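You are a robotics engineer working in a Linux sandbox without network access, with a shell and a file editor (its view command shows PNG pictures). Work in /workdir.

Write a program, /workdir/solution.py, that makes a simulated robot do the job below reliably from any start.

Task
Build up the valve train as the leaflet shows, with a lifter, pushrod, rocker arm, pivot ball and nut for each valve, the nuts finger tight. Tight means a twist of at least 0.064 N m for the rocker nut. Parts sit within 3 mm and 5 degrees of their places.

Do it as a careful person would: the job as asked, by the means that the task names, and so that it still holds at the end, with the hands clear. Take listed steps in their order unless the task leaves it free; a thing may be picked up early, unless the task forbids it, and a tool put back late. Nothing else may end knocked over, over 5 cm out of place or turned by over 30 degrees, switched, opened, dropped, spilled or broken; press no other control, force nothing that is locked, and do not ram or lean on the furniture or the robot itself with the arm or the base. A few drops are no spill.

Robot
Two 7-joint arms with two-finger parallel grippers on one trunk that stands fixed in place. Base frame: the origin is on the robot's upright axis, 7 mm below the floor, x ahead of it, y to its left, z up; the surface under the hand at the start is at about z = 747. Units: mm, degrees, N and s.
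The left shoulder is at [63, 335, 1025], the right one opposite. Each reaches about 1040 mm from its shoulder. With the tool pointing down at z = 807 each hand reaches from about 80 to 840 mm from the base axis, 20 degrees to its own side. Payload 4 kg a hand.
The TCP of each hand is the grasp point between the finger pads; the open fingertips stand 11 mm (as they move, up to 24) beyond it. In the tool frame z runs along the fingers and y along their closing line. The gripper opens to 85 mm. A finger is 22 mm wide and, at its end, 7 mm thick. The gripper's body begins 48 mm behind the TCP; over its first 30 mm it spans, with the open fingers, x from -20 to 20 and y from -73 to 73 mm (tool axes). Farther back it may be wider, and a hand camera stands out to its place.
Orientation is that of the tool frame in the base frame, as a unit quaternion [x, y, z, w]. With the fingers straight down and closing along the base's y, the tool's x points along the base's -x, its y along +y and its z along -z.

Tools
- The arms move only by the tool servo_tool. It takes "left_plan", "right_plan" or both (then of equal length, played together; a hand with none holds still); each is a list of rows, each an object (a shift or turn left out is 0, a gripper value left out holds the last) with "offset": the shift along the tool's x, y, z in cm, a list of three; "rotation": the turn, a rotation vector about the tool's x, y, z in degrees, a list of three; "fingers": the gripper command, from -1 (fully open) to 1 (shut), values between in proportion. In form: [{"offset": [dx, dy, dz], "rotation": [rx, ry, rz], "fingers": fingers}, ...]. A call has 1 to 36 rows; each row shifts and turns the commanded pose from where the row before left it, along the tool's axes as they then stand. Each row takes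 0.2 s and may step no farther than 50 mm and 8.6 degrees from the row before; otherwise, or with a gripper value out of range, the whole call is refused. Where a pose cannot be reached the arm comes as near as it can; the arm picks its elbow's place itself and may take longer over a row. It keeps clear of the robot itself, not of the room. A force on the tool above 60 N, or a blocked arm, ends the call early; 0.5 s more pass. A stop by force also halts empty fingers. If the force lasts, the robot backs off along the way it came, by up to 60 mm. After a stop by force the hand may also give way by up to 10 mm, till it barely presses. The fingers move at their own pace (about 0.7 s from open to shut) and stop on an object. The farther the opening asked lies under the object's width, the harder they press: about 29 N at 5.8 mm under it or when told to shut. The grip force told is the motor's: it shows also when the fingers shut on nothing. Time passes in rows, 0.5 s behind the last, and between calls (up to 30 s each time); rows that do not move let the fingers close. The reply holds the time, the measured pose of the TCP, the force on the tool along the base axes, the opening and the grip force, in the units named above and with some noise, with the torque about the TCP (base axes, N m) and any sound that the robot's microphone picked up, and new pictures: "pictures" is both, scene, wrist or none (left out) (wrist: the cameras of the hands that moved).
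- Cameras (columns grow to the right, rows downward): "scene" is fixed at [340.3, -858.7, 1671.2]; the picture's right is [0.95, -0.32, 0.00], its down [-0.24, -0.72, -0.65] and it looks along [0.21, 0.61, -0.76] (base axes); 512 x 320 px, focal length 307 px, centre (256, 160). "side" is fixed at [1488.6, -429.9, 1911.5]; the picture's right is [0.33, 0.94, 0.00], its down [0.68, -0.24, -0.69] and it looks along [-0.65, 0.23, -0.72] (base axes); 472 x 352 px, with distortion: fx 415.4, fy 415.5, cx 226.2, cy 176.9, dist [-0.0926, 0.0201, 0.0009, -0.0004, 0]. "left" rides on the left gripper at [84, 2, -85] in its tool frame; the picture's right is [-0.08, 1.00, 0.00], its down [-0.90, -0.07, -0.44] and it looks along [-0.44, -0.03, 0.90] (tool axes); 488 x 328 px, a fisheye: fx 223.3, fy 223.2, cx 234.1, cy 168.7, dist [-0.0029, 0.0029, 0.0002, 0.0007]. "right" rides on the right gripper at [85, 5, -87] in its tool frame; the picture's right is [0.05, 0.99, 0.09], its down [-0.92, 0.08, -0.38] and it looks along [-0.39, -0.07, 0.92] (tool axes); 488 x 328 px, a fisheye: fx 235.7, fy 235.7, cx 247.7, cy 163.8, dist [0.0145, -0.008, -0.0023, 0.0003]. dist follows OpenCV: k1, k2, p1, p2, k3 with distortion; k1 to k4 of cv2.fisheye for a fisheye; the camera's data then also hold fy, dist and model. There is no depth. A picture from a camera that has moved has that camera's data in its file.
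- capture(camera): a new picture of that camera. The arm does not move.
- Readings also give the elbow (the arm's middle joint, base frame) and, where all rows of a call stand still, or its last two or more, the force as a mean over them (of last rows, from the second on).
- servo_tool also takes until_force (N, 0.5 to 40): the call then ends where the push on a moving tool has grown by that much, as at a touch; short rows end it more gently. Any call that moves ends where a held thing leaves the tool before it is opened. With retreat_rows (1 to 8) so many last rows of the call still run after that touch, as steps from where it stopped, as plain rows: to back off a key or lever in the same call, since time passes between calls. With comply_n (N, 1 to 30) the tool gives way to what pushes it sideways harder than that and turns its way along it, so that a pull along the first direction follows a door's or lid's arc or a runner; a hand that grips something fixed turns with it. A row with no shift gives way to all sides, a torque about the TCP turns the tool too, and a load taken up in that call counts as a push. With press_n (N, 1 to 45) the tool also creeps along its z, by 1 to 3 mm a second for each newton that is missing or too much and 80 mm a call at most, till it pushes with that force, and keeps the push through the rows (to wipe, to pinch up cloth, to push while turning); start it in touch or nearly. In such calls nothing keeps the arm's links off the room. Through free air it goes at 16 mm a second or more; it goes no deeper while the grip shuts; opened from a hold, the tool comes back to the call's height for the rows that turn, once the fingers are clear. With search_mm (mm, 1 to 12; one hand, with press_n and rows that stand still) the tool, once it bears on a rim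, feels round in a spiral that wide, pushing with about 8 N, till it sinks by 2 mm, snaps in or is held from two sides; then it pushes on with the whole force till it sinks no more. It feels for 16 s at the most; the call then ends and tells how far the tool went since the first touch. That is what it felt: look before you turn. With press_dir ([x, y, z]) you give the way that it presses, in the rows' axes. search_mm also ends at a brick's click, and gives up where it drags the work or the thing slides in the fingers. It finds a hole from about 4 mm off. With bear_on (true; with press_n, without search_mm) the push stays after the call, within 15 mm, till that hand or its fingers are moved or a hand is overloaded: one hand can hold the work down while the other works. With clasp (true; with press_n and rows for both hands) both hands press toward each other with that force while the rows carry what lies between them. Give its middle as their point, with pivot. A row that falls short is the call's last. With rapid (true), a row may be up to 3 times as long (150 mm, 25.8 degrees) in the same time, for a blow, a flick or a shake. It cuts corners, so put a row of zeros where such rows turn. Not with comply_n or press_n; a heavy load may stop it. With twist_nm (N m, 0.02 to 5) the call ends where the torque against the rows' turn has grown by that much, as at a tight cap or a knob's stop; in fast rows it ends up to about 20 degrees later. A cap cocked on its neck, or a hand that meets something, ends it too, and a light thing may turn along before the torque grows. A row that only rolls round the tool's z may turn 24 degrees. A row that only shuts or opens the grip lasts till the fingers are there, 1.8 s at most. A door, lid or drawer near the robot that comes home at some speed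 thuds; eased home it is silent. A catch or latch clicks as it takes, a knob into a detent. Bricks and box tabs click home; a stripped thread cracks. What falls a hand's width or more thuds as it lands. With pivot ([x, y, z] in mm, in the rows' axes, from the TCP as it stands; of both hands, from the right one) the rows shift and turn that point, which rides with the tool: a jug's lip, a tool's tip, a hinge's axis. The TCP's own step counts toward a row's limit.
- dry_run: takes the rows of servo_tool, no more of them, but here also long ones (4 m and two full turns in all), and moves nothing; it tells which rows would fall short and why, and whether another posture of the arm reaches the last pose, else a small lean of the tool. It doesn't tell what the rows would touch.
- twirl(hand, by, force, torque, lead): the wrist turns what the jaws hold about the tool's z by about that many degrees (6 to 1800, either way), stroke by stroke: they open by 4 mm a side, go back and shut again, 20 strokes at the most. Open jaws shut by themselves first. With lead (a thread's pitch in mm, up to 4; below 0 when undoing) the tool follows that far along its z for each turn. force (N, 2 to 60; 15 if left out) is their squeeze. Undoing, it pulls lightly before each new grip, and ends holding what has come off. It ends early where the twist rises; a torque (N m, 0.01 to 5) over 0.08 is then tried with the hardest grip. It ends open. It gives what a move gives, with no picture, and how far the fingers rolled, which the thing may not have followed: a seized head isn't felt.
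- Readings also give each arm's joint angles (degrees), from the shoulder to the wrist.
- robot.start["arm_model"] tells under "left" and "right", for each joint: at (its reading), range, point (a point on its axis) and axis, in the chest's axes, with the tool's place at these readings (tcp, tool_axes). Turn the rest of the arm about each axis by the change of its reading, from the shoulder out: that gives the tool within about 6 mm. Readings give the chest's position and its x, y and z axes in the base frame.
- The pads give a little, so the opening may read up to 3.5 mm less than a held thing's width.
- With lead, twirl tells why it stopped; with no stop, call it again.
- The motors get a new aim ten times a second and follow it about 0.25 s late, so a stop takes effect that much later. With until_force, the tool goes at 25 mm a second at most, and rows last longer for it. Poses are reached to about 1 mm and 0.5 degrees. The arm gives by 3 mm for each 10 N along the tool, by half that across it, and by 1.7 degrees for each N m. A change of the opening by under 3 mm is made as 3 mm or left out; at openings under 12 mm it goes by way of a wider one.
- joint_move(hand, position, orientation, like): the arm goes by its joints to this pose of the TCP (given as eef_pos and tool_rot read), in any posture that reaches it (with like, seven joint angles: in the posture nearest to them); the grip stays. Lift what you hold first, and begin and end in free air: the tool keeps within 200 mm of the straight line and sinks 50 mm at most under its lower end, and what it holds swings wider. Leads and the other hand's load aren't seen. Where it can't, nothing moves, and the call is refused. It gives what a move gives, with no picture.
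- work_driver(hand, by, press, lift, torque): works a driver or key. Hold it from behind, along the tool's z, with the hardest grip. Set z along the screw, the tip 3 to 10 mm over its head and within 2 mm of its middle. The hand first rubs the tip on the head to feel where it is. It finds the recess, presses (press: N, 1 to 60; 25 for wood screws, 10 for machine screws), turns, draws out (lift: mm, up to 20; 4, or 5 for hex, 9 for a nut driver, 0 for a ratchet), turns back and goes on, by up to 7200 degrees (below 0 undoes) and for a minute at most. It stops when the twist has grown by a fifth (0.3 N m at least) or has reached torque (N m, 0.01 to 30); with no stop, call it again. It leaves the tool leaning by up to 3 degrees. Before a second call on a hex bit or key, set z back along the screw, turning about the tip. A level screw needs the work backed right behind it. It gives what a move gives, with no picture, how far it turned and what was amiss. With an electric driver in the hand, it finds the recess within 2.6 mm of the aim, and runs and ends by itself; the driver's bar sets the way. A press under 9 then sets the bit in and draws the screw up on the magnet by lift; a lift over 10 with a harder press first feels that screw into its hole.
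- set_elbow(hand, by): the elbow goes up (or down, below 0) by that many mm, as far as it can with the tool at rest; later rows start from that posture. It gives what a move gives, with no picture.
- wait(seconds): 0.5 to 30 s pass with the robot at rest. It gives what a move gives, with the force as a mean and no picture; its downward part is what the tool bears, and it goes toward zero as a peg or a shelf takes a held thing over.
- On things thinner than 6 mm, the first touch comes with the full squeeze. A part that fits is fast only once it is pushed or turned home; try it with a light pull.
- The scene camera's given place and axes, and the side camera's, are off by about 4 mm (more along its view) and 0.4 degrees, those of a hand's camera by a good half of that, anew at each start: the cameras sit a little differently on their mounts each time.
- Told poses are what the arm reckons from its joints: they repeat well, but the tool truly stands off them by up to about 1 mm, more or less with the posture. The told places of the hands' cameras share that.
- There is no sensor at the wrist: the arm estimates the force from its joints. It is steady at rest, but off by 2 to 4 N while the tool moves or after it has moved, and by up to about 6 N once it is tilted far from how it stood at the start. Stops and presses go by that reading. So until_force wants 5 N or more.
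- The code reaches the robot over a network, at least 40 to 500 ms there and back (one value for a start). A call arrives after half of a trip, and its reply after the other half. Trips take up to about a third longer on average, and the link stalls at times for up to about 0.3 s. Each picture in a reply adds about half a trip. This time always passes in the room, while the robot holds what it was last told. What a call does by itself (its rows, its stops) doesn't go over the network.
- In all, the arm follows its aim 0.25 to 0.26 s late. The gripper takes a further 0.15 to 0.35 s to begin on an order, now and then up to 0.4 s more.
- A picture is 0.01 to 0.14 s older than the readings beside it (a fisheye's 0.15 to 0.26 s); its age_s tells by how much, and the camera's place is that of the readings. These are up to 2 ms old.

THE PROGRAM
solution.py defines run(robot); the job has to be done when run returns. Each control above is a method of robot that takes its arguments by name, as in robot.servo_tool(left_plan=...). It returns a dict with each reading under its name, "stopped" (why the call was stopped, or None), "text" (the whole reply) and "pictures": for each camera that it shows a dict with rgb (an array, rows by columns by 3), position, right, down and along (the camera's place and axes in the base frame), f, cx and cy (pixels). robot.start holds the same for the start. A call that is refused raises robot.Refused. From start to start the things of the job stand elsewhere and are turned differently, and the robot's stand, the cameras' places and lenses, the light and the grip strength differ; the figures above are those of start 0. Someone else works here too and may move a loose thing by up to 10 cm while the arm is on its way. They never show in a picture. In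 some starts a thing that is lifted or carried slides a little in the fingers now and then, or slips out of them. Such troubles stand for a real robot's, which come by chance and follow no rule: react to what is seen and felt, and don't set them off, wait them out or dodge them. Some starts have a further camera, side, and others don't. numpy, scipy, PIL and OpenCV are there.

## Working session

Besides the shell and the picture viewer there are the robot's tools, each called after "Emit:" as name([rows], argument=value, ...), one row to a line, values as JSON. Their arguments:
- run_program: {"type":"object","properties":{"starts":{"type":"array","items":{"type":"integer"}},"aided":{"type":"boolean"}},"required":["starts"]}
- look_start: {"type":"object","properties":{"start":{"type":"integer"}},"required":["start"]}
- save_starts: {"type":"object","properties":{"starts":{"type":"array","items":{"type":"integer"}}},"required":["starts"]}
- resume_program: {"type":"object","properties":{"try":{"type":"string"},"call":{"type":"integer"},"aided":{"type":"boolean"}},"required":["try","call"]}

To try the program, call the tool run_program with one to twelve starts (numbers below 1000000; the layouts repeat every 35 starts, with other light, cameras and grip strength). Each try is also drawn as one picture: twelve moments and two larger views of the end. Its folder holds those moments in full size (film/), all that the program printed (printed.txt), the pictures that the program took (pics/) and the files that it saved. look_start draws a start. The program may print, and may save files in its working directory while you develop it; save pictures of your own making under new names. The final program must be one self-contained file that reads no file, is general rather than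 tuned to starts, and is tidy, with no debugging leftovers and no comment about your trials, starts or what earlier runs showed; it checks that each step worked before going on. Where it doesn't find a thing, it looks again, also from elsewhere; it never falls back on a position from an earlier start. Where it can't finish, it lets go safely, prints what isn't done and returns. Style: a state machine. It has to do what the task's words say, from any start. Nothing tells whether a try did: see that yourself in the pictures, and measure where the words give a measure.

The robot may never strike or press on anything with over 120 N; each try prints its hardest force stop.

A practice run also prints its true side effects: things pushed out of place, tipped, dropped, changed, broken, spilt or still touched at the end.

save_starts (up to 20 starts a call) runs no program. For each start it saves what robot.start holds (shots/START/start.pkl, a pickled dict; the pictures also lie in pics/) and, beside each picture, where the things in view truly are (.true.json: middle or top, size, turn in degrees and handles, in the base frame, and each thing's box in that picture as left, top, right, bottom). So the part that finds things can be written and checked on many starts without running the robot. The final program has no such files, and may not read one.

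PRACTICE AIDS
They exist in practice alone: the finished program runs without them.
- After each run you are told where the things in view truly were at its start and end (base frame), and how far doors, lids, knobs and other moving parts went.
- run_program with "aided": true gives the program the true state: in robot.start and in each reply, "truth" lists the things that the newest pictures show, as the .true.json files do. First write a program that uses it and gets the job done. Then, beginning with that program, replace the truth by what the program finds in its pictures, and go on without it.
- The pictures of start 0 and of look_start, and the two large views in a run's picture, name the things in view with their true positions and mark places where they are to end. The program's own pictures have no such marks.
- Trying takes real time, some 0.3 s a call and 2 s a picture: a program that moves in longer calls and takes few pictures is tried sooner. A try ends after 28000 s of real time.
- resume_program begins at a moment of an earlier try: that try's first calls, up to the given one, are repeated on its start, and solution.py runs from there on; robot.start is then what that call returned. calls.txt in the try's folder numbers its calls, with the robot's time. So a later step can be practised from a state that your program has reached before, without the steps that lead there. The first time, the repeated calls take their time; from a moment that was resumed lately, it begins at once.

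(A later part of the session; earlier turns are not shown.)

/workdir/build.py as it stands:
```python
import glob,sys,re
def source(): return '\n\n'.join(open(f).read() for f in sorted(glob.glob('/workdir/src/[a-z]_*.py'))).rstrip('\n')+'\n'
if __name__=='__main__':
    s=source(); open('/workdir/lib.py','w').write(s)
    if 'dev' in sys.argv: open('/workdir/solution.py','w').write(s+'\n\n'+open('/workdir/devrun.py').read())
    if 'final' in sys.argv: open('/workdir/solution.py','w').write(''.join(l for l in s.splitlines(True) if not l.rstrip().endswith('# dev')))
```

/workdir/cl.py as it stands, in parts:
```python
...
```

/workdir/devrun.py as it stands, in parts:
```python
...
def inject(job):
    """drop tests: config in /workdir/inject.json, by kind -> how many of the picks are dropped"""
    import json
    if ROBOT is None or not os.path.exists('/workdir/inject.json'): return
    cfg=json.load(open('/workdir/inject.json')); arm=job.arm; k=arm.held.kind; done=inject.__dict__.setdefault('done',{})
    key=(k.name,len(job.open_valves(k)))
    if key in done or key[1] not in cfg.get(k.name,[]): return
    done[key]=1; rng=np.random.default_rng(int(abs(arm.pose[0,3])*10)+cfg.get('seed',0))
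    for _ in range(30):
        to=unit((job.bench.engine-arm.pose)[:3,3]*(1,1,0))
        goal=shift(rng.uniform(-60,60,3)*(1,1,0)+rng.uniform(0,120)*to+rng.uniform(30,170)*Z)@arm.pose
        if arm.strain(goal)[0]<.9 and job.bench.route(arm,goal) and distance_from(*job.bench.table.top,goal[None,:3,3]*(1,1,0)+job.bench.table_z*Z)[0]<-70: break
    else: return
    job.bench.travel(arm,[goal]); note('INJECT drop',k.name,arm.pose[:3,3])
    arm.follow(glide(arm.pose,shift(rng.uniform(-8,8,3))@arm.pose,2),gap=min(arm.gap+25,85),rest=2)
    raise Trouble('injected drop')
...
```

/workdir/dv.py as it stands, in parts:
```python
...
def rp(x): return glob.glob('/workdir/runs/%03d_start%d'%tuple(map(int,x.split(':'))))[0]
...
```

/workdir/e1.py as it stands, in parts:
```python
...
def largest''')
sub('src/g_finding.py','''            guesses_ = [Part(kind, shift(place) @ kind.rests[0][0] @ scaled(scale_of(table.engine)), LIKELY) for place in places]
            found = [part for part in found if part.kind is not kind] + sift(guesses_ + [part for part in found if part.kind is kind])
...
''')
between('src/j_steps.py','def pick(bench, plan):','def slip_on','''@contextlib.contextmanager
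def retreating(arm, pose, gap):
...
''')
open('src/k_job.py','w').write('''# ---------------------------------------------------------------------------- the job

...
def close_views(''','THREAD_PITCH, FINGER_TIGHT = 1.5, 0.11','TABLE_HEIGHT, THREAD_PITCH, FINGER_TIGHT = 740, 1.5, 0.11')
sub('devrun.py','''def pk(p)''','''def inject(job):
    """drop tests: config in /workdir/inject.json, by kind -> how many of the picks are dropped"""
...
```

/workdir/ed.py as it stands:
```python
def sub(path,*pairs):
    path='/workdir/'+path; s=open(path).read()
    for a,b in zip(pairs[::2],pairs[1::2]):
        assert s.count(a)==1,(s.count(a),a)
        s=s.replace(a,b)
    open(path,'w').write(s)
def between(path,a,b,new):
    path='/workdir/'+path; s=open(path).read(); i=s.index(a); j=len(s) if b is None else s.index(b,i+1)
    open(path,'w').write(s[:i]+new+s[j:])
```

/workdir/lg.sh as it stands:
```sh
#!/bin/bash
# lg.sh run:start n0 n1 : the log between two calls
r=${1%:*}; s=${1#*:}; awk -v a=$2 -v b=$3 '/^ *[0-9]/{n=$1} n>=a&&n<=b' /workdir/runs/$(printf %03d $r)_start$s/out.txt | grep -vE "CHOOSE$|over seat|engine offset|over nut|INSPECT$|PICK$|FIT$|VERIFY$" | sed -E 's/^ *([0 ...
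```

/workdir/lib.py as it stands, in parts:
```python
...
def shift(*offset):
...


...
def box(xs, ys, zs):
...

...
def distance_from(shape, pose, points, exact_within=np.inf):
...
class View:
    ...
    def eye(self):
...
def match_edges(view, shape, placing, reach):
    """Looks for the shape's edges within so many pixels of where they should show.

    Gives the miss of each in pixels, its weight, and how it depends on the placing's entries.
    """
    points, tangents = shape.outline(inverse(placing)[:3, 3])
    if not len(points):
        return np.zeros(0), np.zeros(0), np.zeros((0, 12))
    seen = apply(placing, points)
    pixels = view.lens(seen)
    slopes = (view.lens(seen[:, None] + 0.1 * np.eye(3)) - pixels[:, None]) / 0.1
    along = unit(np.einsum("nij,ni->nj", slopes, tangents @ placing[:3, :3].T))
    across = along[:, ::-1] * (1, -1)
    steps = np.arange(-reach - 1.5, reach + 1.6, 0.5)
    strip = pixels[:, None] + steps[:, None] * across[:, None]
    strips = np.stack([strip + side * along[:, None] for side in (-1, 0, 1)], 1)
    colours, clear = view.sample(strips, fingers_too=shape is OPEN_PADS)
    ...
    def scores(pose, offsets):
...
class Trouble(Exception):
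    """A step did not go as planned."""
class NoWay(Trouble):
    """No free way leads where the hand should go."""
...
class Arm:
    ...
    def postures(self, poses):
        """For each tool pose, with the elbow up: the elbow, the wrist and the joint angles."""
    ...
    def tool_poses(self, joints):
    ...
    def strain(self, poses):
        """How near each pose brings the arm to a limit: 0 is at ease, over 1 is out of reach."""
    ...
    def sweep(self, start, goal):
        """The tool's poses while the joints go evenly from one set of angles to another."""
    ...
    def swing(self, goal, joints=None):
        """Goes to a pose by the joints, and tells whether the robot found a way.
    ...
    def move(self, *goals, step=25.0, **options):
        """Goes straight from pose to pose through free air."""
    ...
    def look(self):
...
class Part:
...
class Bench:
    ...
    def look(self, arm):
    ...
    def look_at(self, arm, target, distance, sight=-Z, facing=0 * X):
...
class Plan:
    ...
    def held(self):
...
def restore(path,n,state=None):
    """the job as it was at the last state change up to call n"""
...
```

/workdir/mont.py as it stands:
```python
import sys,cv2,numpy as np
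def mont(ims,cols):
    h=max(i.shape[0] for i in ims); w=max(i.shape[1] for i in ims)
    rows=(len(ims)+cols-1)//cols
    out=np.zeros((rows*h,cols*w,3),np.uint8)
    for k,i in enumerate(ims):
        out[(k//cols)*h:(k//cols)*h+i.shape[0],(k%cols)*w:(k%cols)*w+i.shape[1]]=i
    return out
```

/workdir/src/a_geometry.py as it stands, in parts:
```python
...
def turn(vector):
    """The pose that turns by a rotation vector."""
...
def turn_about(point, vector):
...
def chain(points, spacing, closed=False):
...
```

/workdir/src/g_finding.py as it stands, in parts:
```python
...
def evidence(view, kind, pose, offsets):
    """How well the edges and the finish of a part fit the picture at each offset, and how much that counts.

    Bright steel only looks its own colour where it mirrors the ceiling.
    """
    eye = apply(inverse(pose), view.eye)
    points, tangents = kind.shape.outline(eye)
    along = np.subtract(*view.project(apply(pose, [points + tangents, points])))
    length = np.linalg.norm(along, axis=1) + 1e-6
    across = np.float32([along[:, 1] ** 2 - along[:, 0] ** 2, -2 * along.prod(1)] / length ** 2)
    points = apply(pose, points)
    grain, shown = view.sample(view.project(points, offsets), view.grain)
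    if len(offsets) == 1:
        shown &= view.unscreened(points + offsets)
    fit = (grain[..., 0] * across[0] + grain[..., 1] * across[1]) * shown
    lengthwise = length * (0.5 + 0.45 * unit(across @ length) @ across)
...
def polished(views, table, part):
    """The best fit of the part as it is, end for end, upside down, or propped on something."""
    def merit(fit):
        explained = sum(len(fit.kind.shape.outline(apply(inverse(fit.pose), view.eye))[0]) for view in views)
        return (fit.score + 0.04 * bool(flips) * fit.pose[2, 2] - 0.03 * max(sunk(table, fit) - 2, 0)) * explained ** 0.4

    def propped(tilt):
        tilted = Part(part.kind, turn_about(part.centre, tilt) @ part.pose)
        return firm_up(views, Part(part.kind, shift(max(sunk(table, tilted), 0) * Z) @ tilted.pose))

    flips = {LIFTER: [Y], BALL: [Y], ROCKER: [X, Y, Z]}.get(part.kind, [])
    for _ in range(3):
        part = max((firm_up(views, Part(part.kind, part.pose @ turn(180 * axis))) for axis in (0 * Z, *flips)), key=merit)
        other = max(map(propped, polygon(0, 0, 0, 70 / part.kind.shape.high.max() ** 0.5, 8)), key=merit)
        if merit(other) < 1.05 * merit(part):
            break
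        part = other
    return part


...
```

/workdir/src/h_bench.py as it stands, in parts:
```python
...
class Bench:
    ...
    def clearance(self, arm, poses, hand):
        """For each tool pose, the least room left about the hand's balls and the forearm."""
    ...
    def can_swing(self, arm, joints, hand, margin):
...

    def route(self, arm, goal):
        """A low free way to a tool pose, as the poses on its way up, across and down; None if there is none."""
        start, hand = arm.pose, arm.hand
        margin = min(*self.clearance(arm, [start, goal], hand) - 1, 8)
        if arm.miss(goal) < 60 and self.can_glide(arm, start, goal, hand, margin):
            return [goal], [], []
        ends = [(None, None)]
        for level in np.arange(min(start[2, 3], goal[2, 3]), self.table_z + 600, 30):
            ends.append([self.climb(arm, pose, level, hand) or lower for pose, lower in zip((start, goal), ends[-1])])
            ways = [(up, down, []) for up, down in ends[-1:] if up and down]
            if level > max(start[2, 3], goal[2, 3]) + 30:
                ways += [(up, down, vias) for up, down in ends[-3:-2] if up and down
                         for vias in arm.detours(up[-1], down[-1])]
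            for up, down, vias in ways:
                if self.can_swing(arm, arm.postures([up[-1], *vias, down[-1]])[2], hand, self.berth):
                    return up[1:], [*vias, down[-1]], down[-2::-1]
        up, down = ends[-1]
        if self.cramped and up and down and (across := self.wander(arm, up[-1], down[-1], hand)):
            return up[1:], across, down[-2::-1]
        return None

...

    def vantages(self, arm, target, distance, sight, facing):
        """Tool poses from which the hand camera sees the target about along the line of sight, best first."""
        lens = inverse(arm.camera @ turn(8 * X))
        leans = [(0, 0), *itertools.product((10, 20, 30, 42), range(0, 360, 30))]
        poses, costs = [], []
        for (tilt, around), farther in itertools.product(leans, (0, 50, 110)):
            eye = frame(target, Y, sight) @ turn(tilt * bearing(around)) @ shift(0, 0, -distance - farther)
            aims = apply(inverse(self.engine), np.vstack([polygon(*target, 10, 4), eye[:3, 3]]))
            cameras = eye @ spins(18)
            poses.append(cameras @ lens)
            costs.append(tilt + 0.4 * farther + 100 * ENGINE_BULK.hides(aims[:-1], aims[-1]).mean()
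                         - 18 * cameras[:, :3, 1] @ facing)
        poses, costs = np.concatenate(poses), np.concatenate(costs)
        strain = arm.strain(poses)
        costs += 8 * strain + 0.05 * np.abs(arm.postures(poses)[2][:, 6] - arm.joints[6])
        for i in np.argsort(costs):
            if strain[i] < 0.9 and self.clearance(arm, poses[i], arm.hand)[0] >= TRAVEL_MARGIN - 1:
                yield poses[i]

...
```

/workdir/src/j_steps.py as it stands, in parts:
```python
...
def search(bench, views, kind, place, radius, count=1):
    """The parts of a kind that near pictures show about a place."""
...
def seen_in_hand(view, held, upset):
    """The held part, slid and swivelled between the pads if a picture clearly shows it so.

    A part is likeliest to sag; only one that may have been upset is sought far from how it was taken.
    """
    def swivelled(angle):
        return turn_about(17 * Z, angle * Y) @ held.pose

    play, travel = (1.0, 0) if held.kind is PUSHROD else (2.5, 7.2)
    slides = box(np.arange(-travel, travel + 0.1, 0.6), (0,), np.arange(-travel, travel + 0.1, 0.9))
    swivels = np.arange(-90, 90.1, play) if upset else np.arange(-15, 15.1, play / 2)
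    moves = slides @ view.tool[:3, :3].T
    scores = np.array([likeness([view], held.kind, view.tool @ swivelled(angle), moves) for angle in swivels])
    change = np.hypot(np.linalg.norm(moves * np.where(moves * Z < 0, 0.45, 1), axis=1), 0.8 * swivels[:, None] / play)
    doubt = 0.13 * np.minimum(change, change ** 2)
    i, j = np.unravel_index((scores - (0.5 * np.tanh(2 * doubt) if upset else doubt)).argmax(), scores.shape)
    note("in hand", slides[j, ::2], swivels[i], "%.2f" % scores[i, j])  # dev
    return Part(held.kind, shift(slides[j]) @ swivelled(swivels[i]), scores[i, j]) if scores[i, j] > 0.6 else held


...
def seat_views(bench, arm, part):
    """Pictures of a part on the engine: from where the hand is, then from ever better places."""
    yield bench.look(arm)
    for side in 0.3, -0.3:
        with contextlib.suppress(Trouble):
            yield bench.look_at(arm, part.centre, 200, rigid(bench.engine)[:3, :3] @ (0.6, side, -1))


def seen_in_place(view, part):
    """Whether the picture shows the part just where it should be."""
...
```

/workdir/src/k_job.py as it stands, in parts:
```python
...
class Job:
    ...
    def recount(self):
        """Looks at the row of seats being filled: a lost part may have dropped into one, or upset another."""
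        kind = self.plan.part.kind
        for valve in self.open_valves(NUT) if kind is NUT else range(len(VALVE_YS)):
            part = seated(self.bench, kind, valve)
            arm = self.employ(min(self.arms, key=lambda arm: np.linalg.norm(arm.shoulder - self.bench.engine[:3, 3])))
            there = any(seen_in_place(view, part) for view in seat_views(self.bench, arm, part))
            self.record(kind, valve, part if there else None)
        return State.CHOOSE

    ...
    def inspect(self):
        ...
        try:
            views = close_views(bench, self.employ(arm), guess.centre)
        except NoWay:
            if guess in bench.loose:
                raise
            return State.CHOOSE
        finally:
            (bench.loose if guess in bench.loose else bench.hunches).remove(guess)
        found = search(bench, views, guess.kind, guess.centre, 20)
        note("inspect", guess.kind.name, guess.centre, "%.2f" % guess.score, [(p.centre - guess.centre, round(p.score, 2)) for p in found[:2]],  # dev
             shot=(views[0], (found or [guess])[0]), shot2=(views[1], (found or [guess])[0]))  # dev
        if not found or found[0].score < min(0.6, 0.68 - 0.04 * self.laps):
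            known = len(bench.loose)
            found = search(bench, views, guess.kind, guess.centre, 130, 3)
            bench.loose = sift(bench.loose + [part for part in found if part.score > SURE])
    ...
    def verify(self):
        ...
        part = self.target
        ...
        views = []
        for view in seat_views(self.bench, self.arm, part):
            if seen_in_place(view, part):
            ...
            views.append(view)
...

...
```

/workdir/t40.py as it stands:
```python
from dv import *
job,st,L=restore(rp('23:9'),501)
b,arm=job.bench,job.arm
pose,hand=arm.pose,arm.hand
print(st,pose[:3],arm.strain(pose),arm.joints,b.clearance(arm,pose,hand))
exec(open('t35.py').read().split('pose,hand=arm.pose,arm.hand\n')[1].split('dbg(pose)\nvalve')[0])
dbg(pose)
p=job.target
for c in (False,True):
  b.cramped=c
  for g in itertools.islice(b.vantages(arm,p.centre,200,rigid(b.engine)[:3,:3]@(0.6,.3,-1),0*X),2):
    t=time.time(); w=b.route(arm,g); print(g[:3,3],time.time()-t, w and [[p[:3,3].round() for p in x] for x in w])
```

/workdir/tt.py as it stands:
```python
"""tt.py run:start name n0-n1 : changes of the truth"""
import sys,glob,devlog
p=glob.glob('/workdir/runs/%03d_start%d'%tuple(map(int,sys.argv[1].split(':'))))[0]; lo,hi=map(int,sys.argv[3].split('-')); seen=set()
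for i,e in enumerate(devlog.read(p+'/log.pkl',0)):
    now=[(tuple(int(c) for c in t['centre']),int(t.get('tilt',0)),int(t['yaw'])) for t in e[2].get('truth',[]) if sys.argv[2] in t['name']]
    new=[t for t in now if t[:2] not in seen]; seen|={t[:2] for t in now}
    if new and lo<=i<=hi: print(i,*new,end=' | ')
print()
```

```bash
cd /workdir && python - <<'EOF'
from ed import *
between('src/h_bench.py','        up, down = ends[-1]\n','    def vantages','''        up, down = (way or [pose] for way, pose in zip(ends[-1], (start, goal)))
        across = winding and self.wander(arm, up[-1], down[-1], hand)
        return (up[1:], across, down[-2::-1]) if across else None

    def wander(self, arm, start, goal, hand):
        """The poses of a winding way by the joints, grown at random from both its ends; None if none is found."""
        def free(*stretch):
            room = self.clearance(arm, arm.tool_poses(np.array(stretch)), hand).min()
            return room > 3 and self.can_swing(arm, stretch, hand, min(room - 1, self.berth))

        random, trees = np.random.default_rng(0), [[[joints]] for joints in arm.postures([start, goal])[2]]
        for tree in trees * 150:
            spread = random.uniform(0.2, 1.2) * np.array([12, 12, 0, 18, 18, 18, 35])
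            pose = arm.tool_poses(random.normal(tree[random.integers(len(tree))][-1:], spread))
            if arm.strain(pose)[0] > 0.95 or self.clearance(arm, pose, hand)[0] < self.berth:
                continue
            joints, ways = arm.postures(pose)[2][0], []
            for branches in trees:
                nearest = min(branches, key=lambda branch: np.linalg.norm(branch[-1] - joints))
                if free(nearest[-1], joints):
                    ways.append([*nearest, joints])
                    branches.append(ways[-1])
            if len(ways) == 2:
                return list(arm.tool_poses(np.array(ways[0][1:] + ways[1][-2::-1])))
        return None

    def travel(self, arm, goals):
        """Takes the tool to the first of these poses that a free way leads to, and gives that pose."""
        rounds = enumerate(itertools.tee(itertools.islice(goals, 5)))
        for winding, goal in ((winding, goal) for winding, choices in rounds for goal in choices):
            if way := self.route(arm, goal, winding):
                up, across, down = way
                arm.move(*up)
                for pose in across:
                    plain = arm.postures([arm.pose, pose])[2]
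                    if not (self.can_swing(arm, [arm.joints, plain[1]], arm.hand, 6) and arm.swing(pose)):
                        arm.move(*arm.sweep(*arm.postures([arm.pose, pose])[2])[2:-1:2], pose)
                arm.move(*down)
                return goal
        raise NoWay(f"no free way for the {arm.side} hand")

''')
sub('src/h_bench.py','def route(self, arm, goal):','def route(self, arm, goal, winding=False):')
EOF
sed -i 's/b.route(arm,g)/b.route(arm,g,True)/' t40.py; python t40.py | tail -4 | cut -c1-400;  ./lg.sh 23:2 640 1250 130 | grep -E "INJECT|plan|SET_DOWN|inspect|in hand|lowered|search|hover|gap|:" | cut -c1-125 | tail -42
```

```text
[360.19 120.82 899.14] 0.2804834842681885 [[], [array([280., 234., 932.]), array([ 360.,  121., 1338.])], [array([360., 121., 899.]), array([360., 121., 899.])]]
[374.13 112.37 905.2 ] 0.32106590270996094 [[], [array([280., 234., 932.]), array([ 374.,  112., 1308.])], [array([374., 112., 905.]), array([374., 112., 905.])]]
[360.19 120.82 899.14] 0.2736847400665283 [[], [array([280., 234., 932.]), array([ 360.,  121., 1338.])], [array([360., 121., 899.]), array([360., 121., 899.])]]
[374.13 112.37 905.2 ] 0.3052103519439697 [[], [array([280., 234., 932.]), array([ 374.,  112., 1308.])], [array([374., 112., 905.]), array([374., 112., 905.])]]
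941 gap 24.5 of 24.6 [1.6 2.6 2.6]
950 in hand [-0. 0.] 1.25 1.23
952 lowered [-1.2 0.3 4.6] [0. 1.6 1.1]
961 inspect rocker arm [737.6 -92.5 739.3] 1.04 [(([-0.4, -0.3, 0. ]), 1.08)]
961 plan r c15 p-10 r0 w25 o16 v2
965 hover [0. 0.3 0. ] 1.28
971 gap 24.5 of 24.6 [5.3 1.1 1.1]
975 INJECT drop rocker arm [ 723.4 -134.9 820.2]
PICK: injected drop
1058 inspect rocker arm [ 691.7 -156.6 747.5] 0.83 [(([-1.9, 1.5, -3.2]), 1.52)]
INSPECT: no way to take the rocker arm
1067 inspect rocker arm [627.5 37.4 747.3] 1.06 [(([-0.5, 0.9, -0.6]), 1.45)]
1067 plan l c92 p-24 r24 w6 o7 vNone
1071 hover [-0.4 -0.7 -0. ] 1.29
1075 gap 2.0 of 5.7 [-1.5 1.7 -1.8]
1076 SET_DOWN
1091 inspect rocker arm [409.1 23.4 739.6] 0.70 [(([-3. , -2.5, -0.3]), 1.23)]
1091 plan l c1 p-0 r0 w25 o16 v3
1095 hover [0.1 0.8 0. ] 1.29
1099 gap 24.5 of 24.6 [ 0.3 1. -1.2]
1104 in hand [-0. 0.] 0.0 1.34
1107 lowered [-0. 0. 2.7] [-0.8 1.7 2.3]
1119 inspect rocker arm [ 689.8 -155.2 744.3] 0.60 [(([-0. , -0.4, 1.2]), 1.52)]
1119 plan r c97 p-49 r47 w0 o0 vNone push [ 2. -35. 0.]
1128 hover [-0.3 -1.4 -0. ] 1.01
1148 inspect rocker arm [ 691.3 -190.6 745.5] 1.52 [(([-3.8, 2.4, -1.9]), 1.53)]
1148 plan r c171 p+60 r-6 w26 o15 vNone
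1151 hover [ 0.6 -0.3 0. ] 1.37
1158 gap 25.2 of 26.4 [ 1.7 1.7 -1. ]
1159 SET_DOWN
1180 inspect rocker arm [411.1 -32.9 765.9] 0.70 [(([ 5.7, -19.9, -26. ]), 0.8)]
1180 plan r c1 p+0 r0 w25 o16 v2
1184 hover [-0.2 -0.7 -0. ] 0.89
1188 gap 24.5 of 24.6 [ 2.1 3.5 -2.3]
1193 in hand [-0. 0.] 0.0 0.75
1195 lowered [ 0.7 -0. 4.8] [ 0. 1.4 -1.7]
1204 inspect pivot ball [ 804.3 -447.7 736. ] 0.71 [(([-0.4, -0.1, -0. ]), 1.14)]
1204 plan r c4 p+15 r-0 w18 o15 v0
1207 hover [-0.2 0.2 0. ] 1.09
1215 gap 18.0 of 18.2 [0.4 2.9 2.7]
1219 INJECT drop pivot ball [ 788.5 -378.1 854.3]
PICK: injected drop
```

```bash
cd /workdir && python tt.py 23:2 "rocker arm" 1140-1200 | cut -c1-900; ./lg.sh 23:2 1195 1200; python sh.py 23:2 "inspect|hover|over|seated" rocker 1140-1200 210 7
```

```text
1158 ((689, -187, 743), 160, 0) | 1159 ((688, -187, 751), 160, 0) | 1160 ((696, -264, 796), 160, 0) | 1161 ((736, -278, 1062), 171, -1) | 1162 ((711, -211, 1051), 152, -21) | 1163 ((662, -151, 1027), 120, -56) | 1164 ((588, -103, 995), 90, -129) | 1165 ((487, -68, 957), 70, -165) | 1166 ((419, -64, 788), 60, -167) | 1167 ((409, -32, 767), 60, -167) | 1168 ((409, -31, 764), 60, -167) | 1170 ((409, -32, 765), 60, -167) | 1171 ((420, -63, 740), 0, -161) | 1189 ((420, -63, 749), 0, -162) | 1190 ((420, -63, 900), 0, -162) | 1191 ((591, -59, 1003), 4, 93) | 1192 ((594, -58, 963), 4, 93) | 1194 ((595, -58, 927), 4, 93) | 1195 ((594, -58, 927), 4, 93) | 
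1195 lowered [ 0.7 -0. 4.8] [ 0. 1.4 -1.7]
1198 seated 1.04 [-0.3 -0. 0.5] [ 0.1 0.3 -0.2]
8
```

View /workdir/v/a.png

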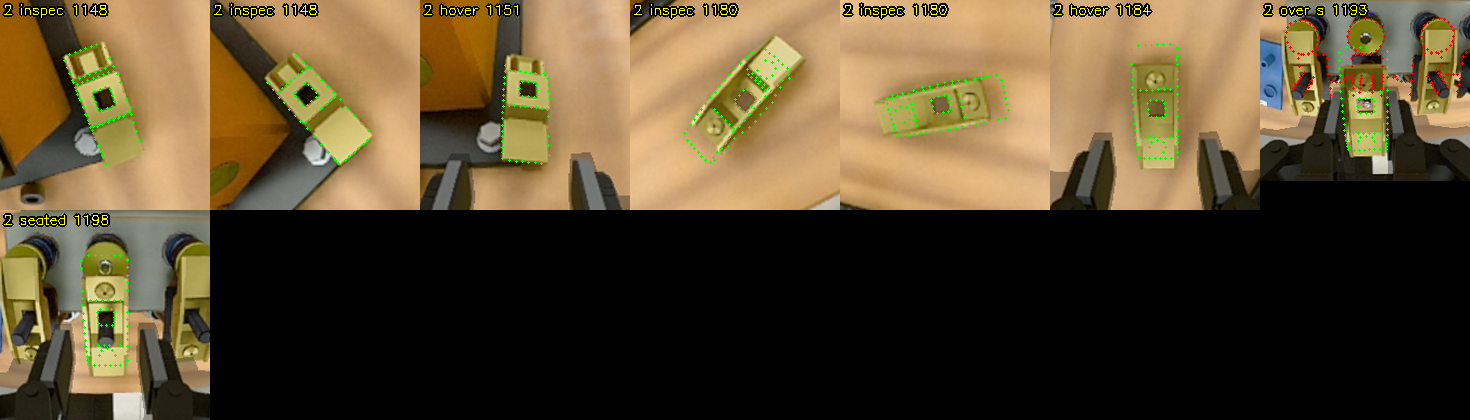

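```bash
cd /workdir && grep -n "def unit" -A3 src/a_geometry.py; python - <<'EOF'
from ed import *
sub('src/g_finding.py','''    flips = {LIFTER: [Y], BALL: [Y], ROCKER: [X, Y, Z]}.get(part.kind, [])
''','''    flips = {LIFTER: [(0, Y)], BALL: [(0, Y)], ROCKER: [(0, X), *itertools.product((0, -5.6), (Y, Z))]}.get(part.kind, [])
    flips = [turn_about(x * X, 180 * axis) for x, axis in flips]
''','''part.pose @ turn(180 * axis))) for axis in (0 * Z, *flips)), key=merit)''','''part.pose @ flip)) for flip in (np.eye(4), *flips)), key=merit)''',
'''    along = np.subtract(''','''    if not len(points):
        return np.zeros((3, len(offsets)))
    along = np.subtract(''')
sub('src/k_job.py','''        found = search(bench, views, guess.kind, guess.centre, 20)
''','''        found = search(bench, views, guess.kind, guess.centre, 20)
        if found and np.linalg.norm(found[0].centre - guess.centre) > 8:
            found = search(bench, views, guess.kind, found[0].centre, 25)
''','''there = any(seen_in_place(view, part) for view in seat_views(self.bench, arm, part))''','''there = any(seen_in_place(view, part) for view in seat_views(self.bench, arm, part))''',
'''        for view in seat_views(self.bench, self.arm, part):''','''        for view in itertools.chain([self.bench.look(self.arm)], seat_views(self.bench, self.arm, part)):''')
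sub('src/j_steps.py','''    """Pictures of a part on the engine: from where the hand is, then from ever better places."""
    yield bench.look(arm)
    for side in 0.3, -0.3:
        with contextlib.suppress(Trouble):
            yield bench.look_at(''','''    """Slanting pictures of a part on the engine, each taken only when it is asked for."""
    for side in 0.3, -0.3:
        with contextlib.suppress(Trouble):
            yield bench.look_at(''')
EOF
./lg.sh 23:5 1170 1240 150; python cl.py 23:5 1200-1206 | cut -c1-200; python tt.py 23:5 ball 1090-1240 | cut -c1-1000
```

```text
25:def unit(v):
26-    return v / (np.linalg.norm(v, axis=-1, keepdims=True) + 1e-12)
27-
28-
1171 hover [0. 0.9 0. ] 0.94
1176 touch 2.8 -0.2 False
1178 gap 20.1 of 20.7 [-0.7 2.1 0. ]
1183 in hand [-0. 0.] 0.0 0.97
1185 lowered [0.5 0.6 0.8] [-1.2 2.4 -0.3]
1188 seated 0.98 [-0.1 -0.2 0. ] [-0. -0.1 0.6]
1194 inspect pivot ball [ 492.3 -213.8 743.6] 0.91 [(([ 0.3, -1.6, 0. ]), 1.15)]
1194 plan r c2 p-15 r0 w21 o16 v3
1198 hover [0.5 1.4 0. ] 0.88
1203 touch -0.2 -0.5 False
1204 gap 19.4 of 20.7 [-1.7 2.2 2.7]
PICK: the right hand fell short: stopped in row 6 (right hand): the force on the tool passed its limit at 84 N (the readings are from after the stop);
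1208 RECOVER
1217 in hand [-0. 0.] 0.0 0.11
1220 lowered [0.5 0.7 8.3] [-0.4 1.8 0.7]
1221 searched [ 8. 2.6 -4.7] [0.8 1.4 1. ] it sank and bears again, or is held fro
1224 seated 0.04 [ 0.4 -0.7 0.3] [ 0. -0. 0.1]
1227 seated 0.07 [0.7 0.3 0.4] [ 0. 0.1 -0.4]
1230 seated 0.07 [ 0.4 -0.4 0.3] [ 0. 0. -0.1]
VERIFY: the pivot ball does not show in its place
1230 REGRIP
1234 touch 221.1 0.0 False
1236 gap 9.9 of 20.7 [-5. -3.8 8.1]
REGRIP: the fingers stand 10 mm apart on a part 21 mm wide
1238 SURVEY
1200 2676 servo r 7 [ 0.1  0.1 31.2] until=8 | [ 490.9 -220.   771.5] F [-1.2  1.9 -0.3] g 37.2 
1201 2677 servo r 2 [-0.1  0.2  6.1] | [ 491.1 -218.2  765.6] F [-0.8  2.  -0.1] g 37.2 
1202 2679 servo r 7 [ 1.8 -0.3  6.5] until=5.0 | [ 491.6 -218.1  763.3] F [-0.5  2.3 -1.1] g 37.2 stopped in row 7 (right hand): the force on the to
1203 2681 servo r 5 [1.5 0.2 4.2] until=5.0 | [ 491.5 -218.2  763.3] F [-0.3  2.7 -0.7] g 37.2 stopped in row 5 (right hand): the force on the to
1204 2682 servo r 2 [0 0 0] | [ 491.4 -218.   764.8] F [-1.7  2.2  2.7] g 19.4 
1205 2683 servo r 1 [-2.6  0.  -9.6] | [ 491.2 -218.3  773.3] F [-0.4  0.8 -1. ] g 19.4 
1206 2686 servo r 11 [ -70.9    0.3 -260.5] | [ 490.4 -217.8 1043.5] F [-0.3  1.6 -0.6] g 19.4 
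1145 ((399, -306, 746), 0, -175) ((382, -358, 746), 0, 128) | 1148 ((399, -306, 747), 1, -176) | 1149 ((398, -306, 756), 1, -176) | 1150 ((400, -316, 795), 1, -175) | 1151 ((440, -250, 780), 1, -97) | 1152 ((439, -250, 781), 1, -98) | 1153 ((439, -250, 930), 1, -98) | 1154 ((541, -159, 1028), 1, -98) | 1155 ((531, -157, 991), 1, -98) | 1156 ((531, -158, 991), 1, -98) | 1157 ((531, -157, 990), 2, -98) | 1158 ((531, -158, 970), 2, -98) | 1159 ((532, -158, 950), 1, -108) | 1178 ((584, -249, 736), 0, 163) | 1179 ((585, -250, 746), 0, 163) | 1180 ((586, -249, 957), 0, 163) | 1181 ((533, -102, 1031), 0, -105) | 1182 ((534, -103, 990), 0, -104) | 1185 ((534, -102, 971), 1, -105) | 1186 ((534, -103, 950), 1, -122) | 1204 ((493, -213, 745), 1, -179) | 1205 ((492, -214, 753), 1, -179) | 1206 ((491, -214, 1024), 1, -180) | 1207 ((538, -100, 1023), 1, -180) | 1208 ((534, -103, 951), 7, -123) ((540, -92, 969), 74, 164) | 1209 ((542, -91, 969), 74, 164) | 1210 ((542, -92, 998), 74, 164) | 1211 ((537
```

```bash
cd /workdir && python cl.py 23:5 1206-1209 | cut -c1-200; ./lg.sh 23:5 1080 1170 150 | grep -E "INJ|plan|RECOUNT"; grep -n "^12[0-1]" runs/023_start5/out.txt | head; ./lg.sh 23:3 1050 1070 200;  python cl.py 23:3 1064-1070 | cut -c1-200
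```

```text
1206 2686 servo r 11 [ -70.9    0.3 -260.5] | [ 490.4 -217.8 1043.5] F [-0.3  1.6 -0.6] g 19.4 
1207 2688 joint r 0  | [ 537.5 -103.6 1043.2] F [-1.1  0.3 -0.6] g 19.4 
1208 2690 servo r 9 [ 56.9  -1.  208.4] | [ 538.  -100.2  981.2] F [1.4 2.8 1.5] g 18.6 stopped in row 6 (right hand): the force on the to
1209 2690 servo r 2 [0 0 0] | [539.5 -99.9 981.7] F [0.7 0.4 4.8] g 18.6 
1100 RECOUNT
1137 plan r c2 p-15 r0 w21 o16 v0
1167 plan r c2 p+0 r0 w21 o16 v1
404:1203 2681 373      touch -0.2 -0.5 False
405:1204 2682 373      gap 19.4 of 20.7 [-1.7  2.2  2.7]
407:1208 2690 373  RECOVER
408:1210 2692 373  FIT
409:1217 2711 373      in hand [-0.  0.] 0.0 0.11
410:1217 2711 373      engine offset [ 0.2 -0.2  0.1]
411:1217 2711 373      over seat
1055 inspect rocker arm [ 667.6 -170. 741. ] 1.02 [(([-0.5, 0.1, -0.5]), 1.02)]
1055 plan r c44 p+15 r-0 w24 o6 v2
1060 hover [-0.2 0.1 0. ] 1.18
1062 touch 4.7 0.0 False
1065 gap 24.5 of 24.5 [ 0.2 -1.1 -2. ]
PICK: the right hand fell short: stopped in row 5 (right hand): the arm was blocked (hand on something outside); the commanded pose is now the measured one
1069 RECOVER
1064 2492 servo r 2 [-0.4  0.8 -0.7] | [ 667.7 -174.5  762.9] F [ 0.2 -1.3 -1.9] g 31.3 
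1065 2494 servo r 2 [0 0 0] | [ 667.6 -174.5  762.8] F [ 0.2 -1.1 -2. ] g 24.5 
1066 2495 servo r 1 [ 2.6  0.  -9.7] | [ 667.  -174.6  772.9] F [-0.3 -1.4 -2.3] g 24.5 
1067 2496 servo r 3 [ 15.4   0.1 -58. ] | [ 667.4 -174.8  832.4] F [ 0.1 -1.5 -3.3] g 24.5 
1068 2497 joint r 0  | [ 679.2 -160.2  832.1] F [-0.8 -2.  -1. ] g 24.5 
1069 2499 servo r 5 [  0.1 -59.8  29. ] | [ 657.  -160.2  808.6] F [ 3.  -1.3 -1.9] g 24.5 stopped in row 5 (right hand): the arm was blocked
1070 2500 servo r 2 [0 0 0] | [ 656.9 -160.3  808.5] F [ 3.3 -1.6 -2.6] g 24.5 
```

```bash
cd /workdir && for f in runs/018_*/out.txt runs/02[0-3]_*/out.txt; do awk -v f=${f:5:11} '/ inspect /{k=$5} / in hand /{ if($NF<0.66) printf "%s:%s %s %s | ",f,$1,k,$NF}' $f; done; echo; grep -h "in hand" runs/018_*/out.txt runs/02[0-3]_*/out.txt | wc -l; ./lg.sh 23:5 235 262 160; python cl.py 23:5 245-252 | cut -c1-120
```

```text
018_start14:72 lifter 0.56 | 018_start14:98 lifter 0.64 | 018_start14:152 lifter 0.64 | 018_start15:213 pushrod 0.36 | 018_start15:242 pushrod 0.62 | 018_start15:407 pivot 0.54 | 018_start15:637 nut 0.65 | 018_start18:130 lifter 0.56 | 018_start18:190 pushrod 0.35 | 018_start18:248 pushrod 0.54 | 018_start18:277 pushrod 0.62 | 018_start18:463 pivot 0.48 | 018_start19:179 pushrod 0.48 | 018_start19:234 pushrod 0.58 | 018_start19:403 pivot 0.46 | 018_start20:180 pushrod 0.56 | 018_start20:212 pushrod 0.51 | 018_start20:588 nut 0.27 | 018_start20:634 nut 0.43 | 018_start22:180 pushrod 0.44 | 018_start22:558 nut 0.56 | 018_start23:126 lifter 0.63 | 018_start23:154 lifter 0.60 | 020_start1/:129 lifter 0.60 | 020_start1/:129 lifter 0.60 | 020_start1/:214 pushrod 0.46 | 020_start1/:214 pushrod 0.38 | 020_start1/:242 pushrod 0.64 | 020_start1/:242 pushrod 0.64 | 020_start1/:270 pushrod 0.62 |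 020_start1/:270 pushrod 0.62 | 020_start13:235 pushrod 0.64 | 020_start13:466 pivot 0.51 | 020_start13:466 pivot 0.51 | 020_start13:542 pivot 0.61 | 020_start13:542 pivot 0.61 | 020_start13:599 nut 0.62 | 020_start13:599 nut 0.62 | 020_start13:888 nut 0.45 | 020_start13:888 nut 0.45 | 020_start13:899 nut 0.42 | 020_start13:899 nut 0.42 | 020_start13:910 nut 0.38 | 020_start13:910 nut 0.38 | 020_start30:283 pushrod 0.43 | 020_start30:283 pushrod 0.39 | 020_start30:312 pushrod 0.48 | 020_start30:312 pushrod 0.48 | 020_start30:1147 nut 0.56 | 020_start30:1147 nut 0.52 | 020_start34:188 pushrod 0.53 | 020_start34:188 pushrod 0.47 | 020_start34:219 pushrod 0.54 | 020_start34:219 pushrod 0.54 | 020_start6/:312 pushrod 0.56 | 020_start6/:312 pushrod 0.56 | 020_start6/:343 pushrod 0.61 | 020_start6/:343 pushrod 0.61 | 020_start6/:373 pushrod 0.58 | 020_start6/:564 pivot 0.54 | 020_start6/:564 pivot 0.54 | 020_start6/:642 nut 0.59 | 020_start6/:642 nut 0.59 | 020_start6/:685 nut 0.44 | 020_start6/:685 nut 0.44 | 020_start6/:735 nut 0.57 | 020_start6/:735 nut 0.57 | 020_start8/:176 pushrod 0.49 | 020_start8/:176 pushrod 0.46 | 020_start8/:205 pushrod 0.61 | 022_start1/:218 pushrod 0.55 | 022_start1/:274 pushrod 0.62 | 022_start1/:474 pivot 0.38 | 022_start1/:581 nut 0.63 | 022_start1/:667 nut 0.56 | 022_start13:223 pushrod 0.65 | 022_start13:504 pivot 0.60 | 022_start13:561 nut 0.60 | 022_start13:664 nut 0.43 | 022_start13:713 nut 0.52 | 022_start14:727 pivot 0.51 | 022_start14:815 nut 0.64 | 022_start18:197 pushrod 0.65 | 022_start18:330 pushrod 0.38 | 022_start18:501 pushrod 0.64 | 022_start18:869 pivot 0.41 | 022_start19:187 pushrod 0.60 | 022_start19:213 pushrod 0.60 | 022_start19:241 pushrod 0.65 | 022_start19:584 nut 0.54 | 022_start19:710 nut 0.44 | 022_start23:468 pivot 0.51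 | 022_start23:496 pivot 0.48 | 022_start23:569 nut 0.64 | 022_start23:659 nut 0.63 | 022_start24:300 pushrod 0.64 | 022_start24:328 pushrod 0.65 | 022_start24:683 nut 0.62 | 022_start30:381 pushrod 0.59 | 022_start30:844 nut 0.28 | 022_start34:193 pushrod 0.54 | 022_start34:222 pushrod 0.38 | 022_start34:250 pushrod 0.24 | 022_start34:485 pivot 0.57 | 022_start34:794 nut 0.61 | 023_start0/:610 pushrod 0.49 | 023_start0/:1243 pivot 0.39 | 023_start0/:1403 pivot 0.51 | 023_start0/:1468 nut 0.45 | 023_start0/:1616 nut 0.59 | 023_start0/:1738 nut 0.43 | 023_start10:393 pushrod 0.65 | 023_start10:540 pushrod 0.61 | 023_start10:556 pushrod 0.65 | 023_start10:572 pushrod 0.64 | 023_start10:652 pushrod 0.63 | 023_start10:668 pushrod 0.63 | 023_start10:684 pushrod 0.63 | 023_start10:700 pushrod 0.60 | 023_start10:743 pushrod 0.53 | 023_start10:781 pushrod 0.65 | 023_start10:797 pushrod 0.65 | 023_start2/:480 pushrod 0.60 | 023_start2/:651 pushrod 0.64 | 023_start2/:1324 pivot 0.52 | 023_start2/:1515 pivot 0.46 | 023_start3/:679 pushrod 0.58 | 023_start3/:810 pushrod 0.63 | 023_start3/:840 pushrod 0.65 | 023_start3/:869 pushrod 0.44 | 023_start3/:875 pushrod 0.38 | 023_start3/:1421 pivot 0.58 | 023_start3/:1453 nut 0.62 | 023_start5/:334 pushrod 0.65 | 023_start5/:1217 pivot 0.11 | 023_start9/:546 pushrod 0.61 | 023_start9/:675 pushrod 0.60 | 023_start9/:705 pushrod 0.57 | 023_start9/:721 pushrod 0.65 | 
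591
240 inspect lifter [397.5 -23.9 755.9] 1.43 [(([ 0.7, -1.4, -0. ]), 1.58)]
240 cup 1.72
240 plan r c2 p-15 r-0 w23 o16 v3
243 hover [-0.1 0.1 -0. ] 1.41
245 touch 34.6 0.0 False
247 gap 22.8 of 22.8 [0.4 1.8 0.5]
PICK: the right hand fell short: None
251 RECOVER
255 in hand [-3. -1.8] 0.0 0.78
258 lowered [ 0.9 0.3 23.5] [3.8 1.9 0.8]
259 searched [ 2.1 -0. 0.5] [-1.6 1.1 2.9] it sank and bears again, or is held fro
262 seated 1.30 [-0.2 -0.6 -0.3] [ 0.2 -0. -0.1]
245 567 servo r 7 [-0.4 -0.  30.7] until=8 | [393.1 -24.8 797.4] F [-0.4  1.2  0.4] g 38.8 
246 568 servo r 2 [1.3 0.9 8.7] | [394.6 -24.  788.6] F [0.6 1.8 0.5] g 38.8 
247 569 servo r 2 [0 0 0] | [394.4 -24.1 788.5] F [0.4 1.8 0.5] g 22.8 
248 570 servo r 1 [-2.5  0.  -9.7] | [394.7 -24.  798.4] F [ 0.1  1.4 -1.1] g 22.8 
249 571 servo r 2 [ -0.   0. -40.] | [383.7 -21.2 838.2] F [-1.   2.6 -0.6] g 22.8 
250 572 joint r 0  | [446.7   6.5 875. ] F [ 0.6  2.6 -0.7] g 22.8 
251 574 servo r 3 [-0.7 -0.  39.8] | [457.9   6.6 849.8] F [-4.7  1.1 20.9] g 22.8 
252 574 servo r 2 [0 0 0] | [457.9   6.6 849.8] F [-4.4  1.3 20.9] g 22.8 
```

```bash
cd /workdir && python - <<'EOF'
from ed import *
sub('devrun.py','if arm.strain(goal)[0]<.9 and','if arm.strain(goal)[0]<.9 and job.bench.clearance(arm,goal,arm.hand)[0]>15 and')
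sub('src/j_steps.py','''    return Part(held.kind, shift(slides[j])''','''    if scores[i, j] < 0.18 and not upset:
        raise Trouble(f"the {held.kind.name} does not show in the fingers as it was taken")
    return Part(held.kind, shift(slides[j])''')
EOF
cat src/e_ground.py | sed -n 45,150p
```

```text
    def place(values):
        return engine @ rough @ shift(*values[:2], 0) @ turn(values[2] * Z)

    def sights(values):
        return [(view, shape, inverse(view.pose) @ place(values)) for view in views]

    return shape, place(align(sights, np.zeros(3), [5, 5, 5], (4, 2, 2)))


def find_trays(views, engine):
    patches = largest_patches(ground_votes(views, engine, TABLE_CELLS + TRAY_TOP / 2 * Z)[1] > 0.4, 2)
    return [fit_tray(views, engine, TABLE_CELLS[patch]) for patch in patches if patch.sum() > 600]


class Relief:
    """Things of unknown shape: over each covered cell, solid up to where some view shows wood behind."""

    STEP = 10.0

    def __init__(self, views, engine, cells, covered):
        columns = cells[covered][:, None] + box((0,), (0,), np.arange(0, 330, self.STEP))
        free = np.zeros(columns.shape[:2], bool)
        for view in views if covered.any() else ():
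            found, clear = view.sample(view.project(apply(engine, columns)), view.grounds)
            free |= ndimage.binary_opening(clear & (found[..., 0] > 0.5), np.ones((1, 4)))
        heights = np.zeros(covered.shape)
        heights[covered] = self.STEP * np.cumprod(~free, axis=1).sum(1)
        self.heights = ndimage.grey_closing(heights, 5) * ndimage.binary_propagation(heights > 90, mask=covered)
        for patch in largest_patches(self.heights > 0, 1):
            self.heights[patch] = np.minimum(self.heights, self.easel(cells, patch))[patch]
        air = self.heights[..., None] <= np.arange(0, 450, self.STEP)
        self.field = self.STEP * (ndimage.distance_transform_edt(air) - 1)
        self.low, self.high = cells[0, 0], cells[-1, -1] + heights.max() * Z

    @staticmethod
    def easel(cells, patch):
        """How high the leaflet, which leans back from a long straight edge, can be over this patch."""
        columns = np.flatnonzero(patch.any(0))
        front = cells[patch.argmax(0)[columns], columns]
        depths = [(front @ bearing(yaw), bearing(yaw)) for yaw in range(-30, 31)]
        depth, back = max(depths, key=lambda pair: np.sum(pair[0] < pair[0].min() + 12))
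        if np.sum(depth < depth.min() + 15) < 25:
            return np.inf
        return 1.8 * (cells @ back - depth.min() + 15)

    def distance(self, points, exact_within=np.inf):
        found = ndimage.map_coordinates(self.field, (points - self.low).T / self.STEP, order=1, mode="nearest")
        return np.minimum(found, exact_within)


class Table:
    """The table top with the engine, the trays and the other things that stand on it."""

    def __init__(self, views, engine):
        self.engine = engine
        learn_wood(views, engine)
        self.trays = find_trays(views, engine)
        cells = TABLE_CELLS
        wood, tray = ground_votes(views, engine, cells + TRAY_TOP / 2 * Z)
        bare, = largest_patches(ndimage.binary_opening(wood + tray > 0.6, iterations=3), 1)
        middle, size = enclosing_rectangle(cells[bare])
        self.top = Shape([box(*zip(-size / 2, size / 2), (-200, 200))]), engine @ middle
        points = apply(engine, cells.reshape(-1, 3))
        covered = (wood < 0.3).ravel() & (distance_from(*self.top, points) < 5)
        for shape, pose in self.screens:
            covered &= distance_from(shape, pose, points, 15) > 12
        covered = ndimage.binary_opening(covered.reshape(wood.shape), np.ones((7, 7)))
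        self.clutter = Relief(views, engine, cells[::2, ::2], covered[::2, ::2]), engine

    @property
    def screens(self):
        return [(ENGINE, self.engine), *self.trays]

    @property
    def sleeves(self):
        return [foot for shape, pose in self.trays if shape is TRAYS[0] for foot in apply(pose, SLEEVES)]

    def ground(self, points):
        """The points, each moved up or down onto the table, a tray or the engine's foot."""
        result = np.array(points, float)
        result[:, 2] = self.engine[2, 3]
        decks = [(PLATE, self.engine), (SHELF, self.engine)]
        decks += [(np.column_stack([shape.low, [*shape.high[:2], TRAY_TOP]]), pose) for shape, pose in self.trays]
        for limits, pose in decks:
            (low, high), local = np.transpose(limits), apply(inverse(pose), points)
            result[((low < local) & (local < high))[:, :2].all(1), 2] = apply(pose, high)[2]
        return result

    def plain(self, points):
        """Whether each point on the ground is clear of the engine, the clutter, the table's edge and the trays' corners and labels."""
        plain = (distance_from(*self.top, points) < -15) & (distance_from(*self.clutter, points) > 12)
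        for shape, pose in self.trays:
            local = apply(inverse(pose), points)[:, :2]
            beyond = np.abs(local) - shape.high[:2]
            plain &= (np.linalg.norm(beyond, axis=1) > 6) & ((beyond.max(1) > 0) | (local[:, 0] > shape.low[0] + 25))
        return plain & (distance_from(ENGINE, self.engine, points, 5) > 4)

    def cells(self, step, inset=0.0):
        """Points all over the open ground."""
        shape, pose = self.top
        xs, ys = (np.arange(low + inset, high - inset, step) for low, high in zip(shape.low[:2], shape.high))
        points = self.ground(apply(pose, grid(xs, ys).reshape(-1, 3)))
        return points[(distance_from(*self.clutter, points) > -5)
                      & (distance_from(ENGINE_BULK, self.engine, points + 10 * Z, 5) > 4)]
```

```bash
cd /workdir && cat > t41.py <<'EOF'
"""t41.py run:start n : top view of the relief with the target"""
from dv import *
job,st,L=restore(rp(sys.argv[1]),int(sys.argv[2])); b=job.bench
rel,E=b.table.clutter; print({k:getattr(v,'shape',v) for k,v in vars(rel).items()})
c=job.target.centre; print(c)
for y in c[1]+np.arange(-100,101,25):
    row=[]
    for x in c[0]+np.arange(-60,161,15):
        zs=np.arange(5,400,10.); d=distance_from(rel,E,box((x,),(y,),zs+b.table_z)); row.append('%4d'%(zs[d<=0].max() if (d<=0).any() else 0))
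    print('%4d'%y,*row)
EOF
python t41.py 23:9 195; Z=5 python sh.py 23:9 "cup" lifter 195-195 450 2
```

```text
{'heights': (100, 150), 'field': (100, 150, 45), 'low': (3,), 'high': (3,)}
[635.03 338.27 755.21]
 238    0    0    0    0    0    0   45   75  105  125  145  185  205  235  265
 263    0    0    0    0    0    0   55   75  105  135  155  185  215  235  265
 288    0    0    0    0    0   25   55   85  105  135  155  195  215  245  275
 313    0    0    0    0    0   35   55   85  105  145  165  195  225  255  275
 338    0    0    0    0    0   45   55   95  115  145  165  205  225  255  285
 363    0    0    0    0    0   45   65   95  115  155  175  205  235  255  285
 388    0    0    0    0    0   55   65  105  125  155  175  215  235  265  295
 413    0    0    0    0    0   55   75  105  125  165  185  215  235  265  295
 438    0    0    0    0    0   45   75  115  135  165  185  215  245  265  295
2
```

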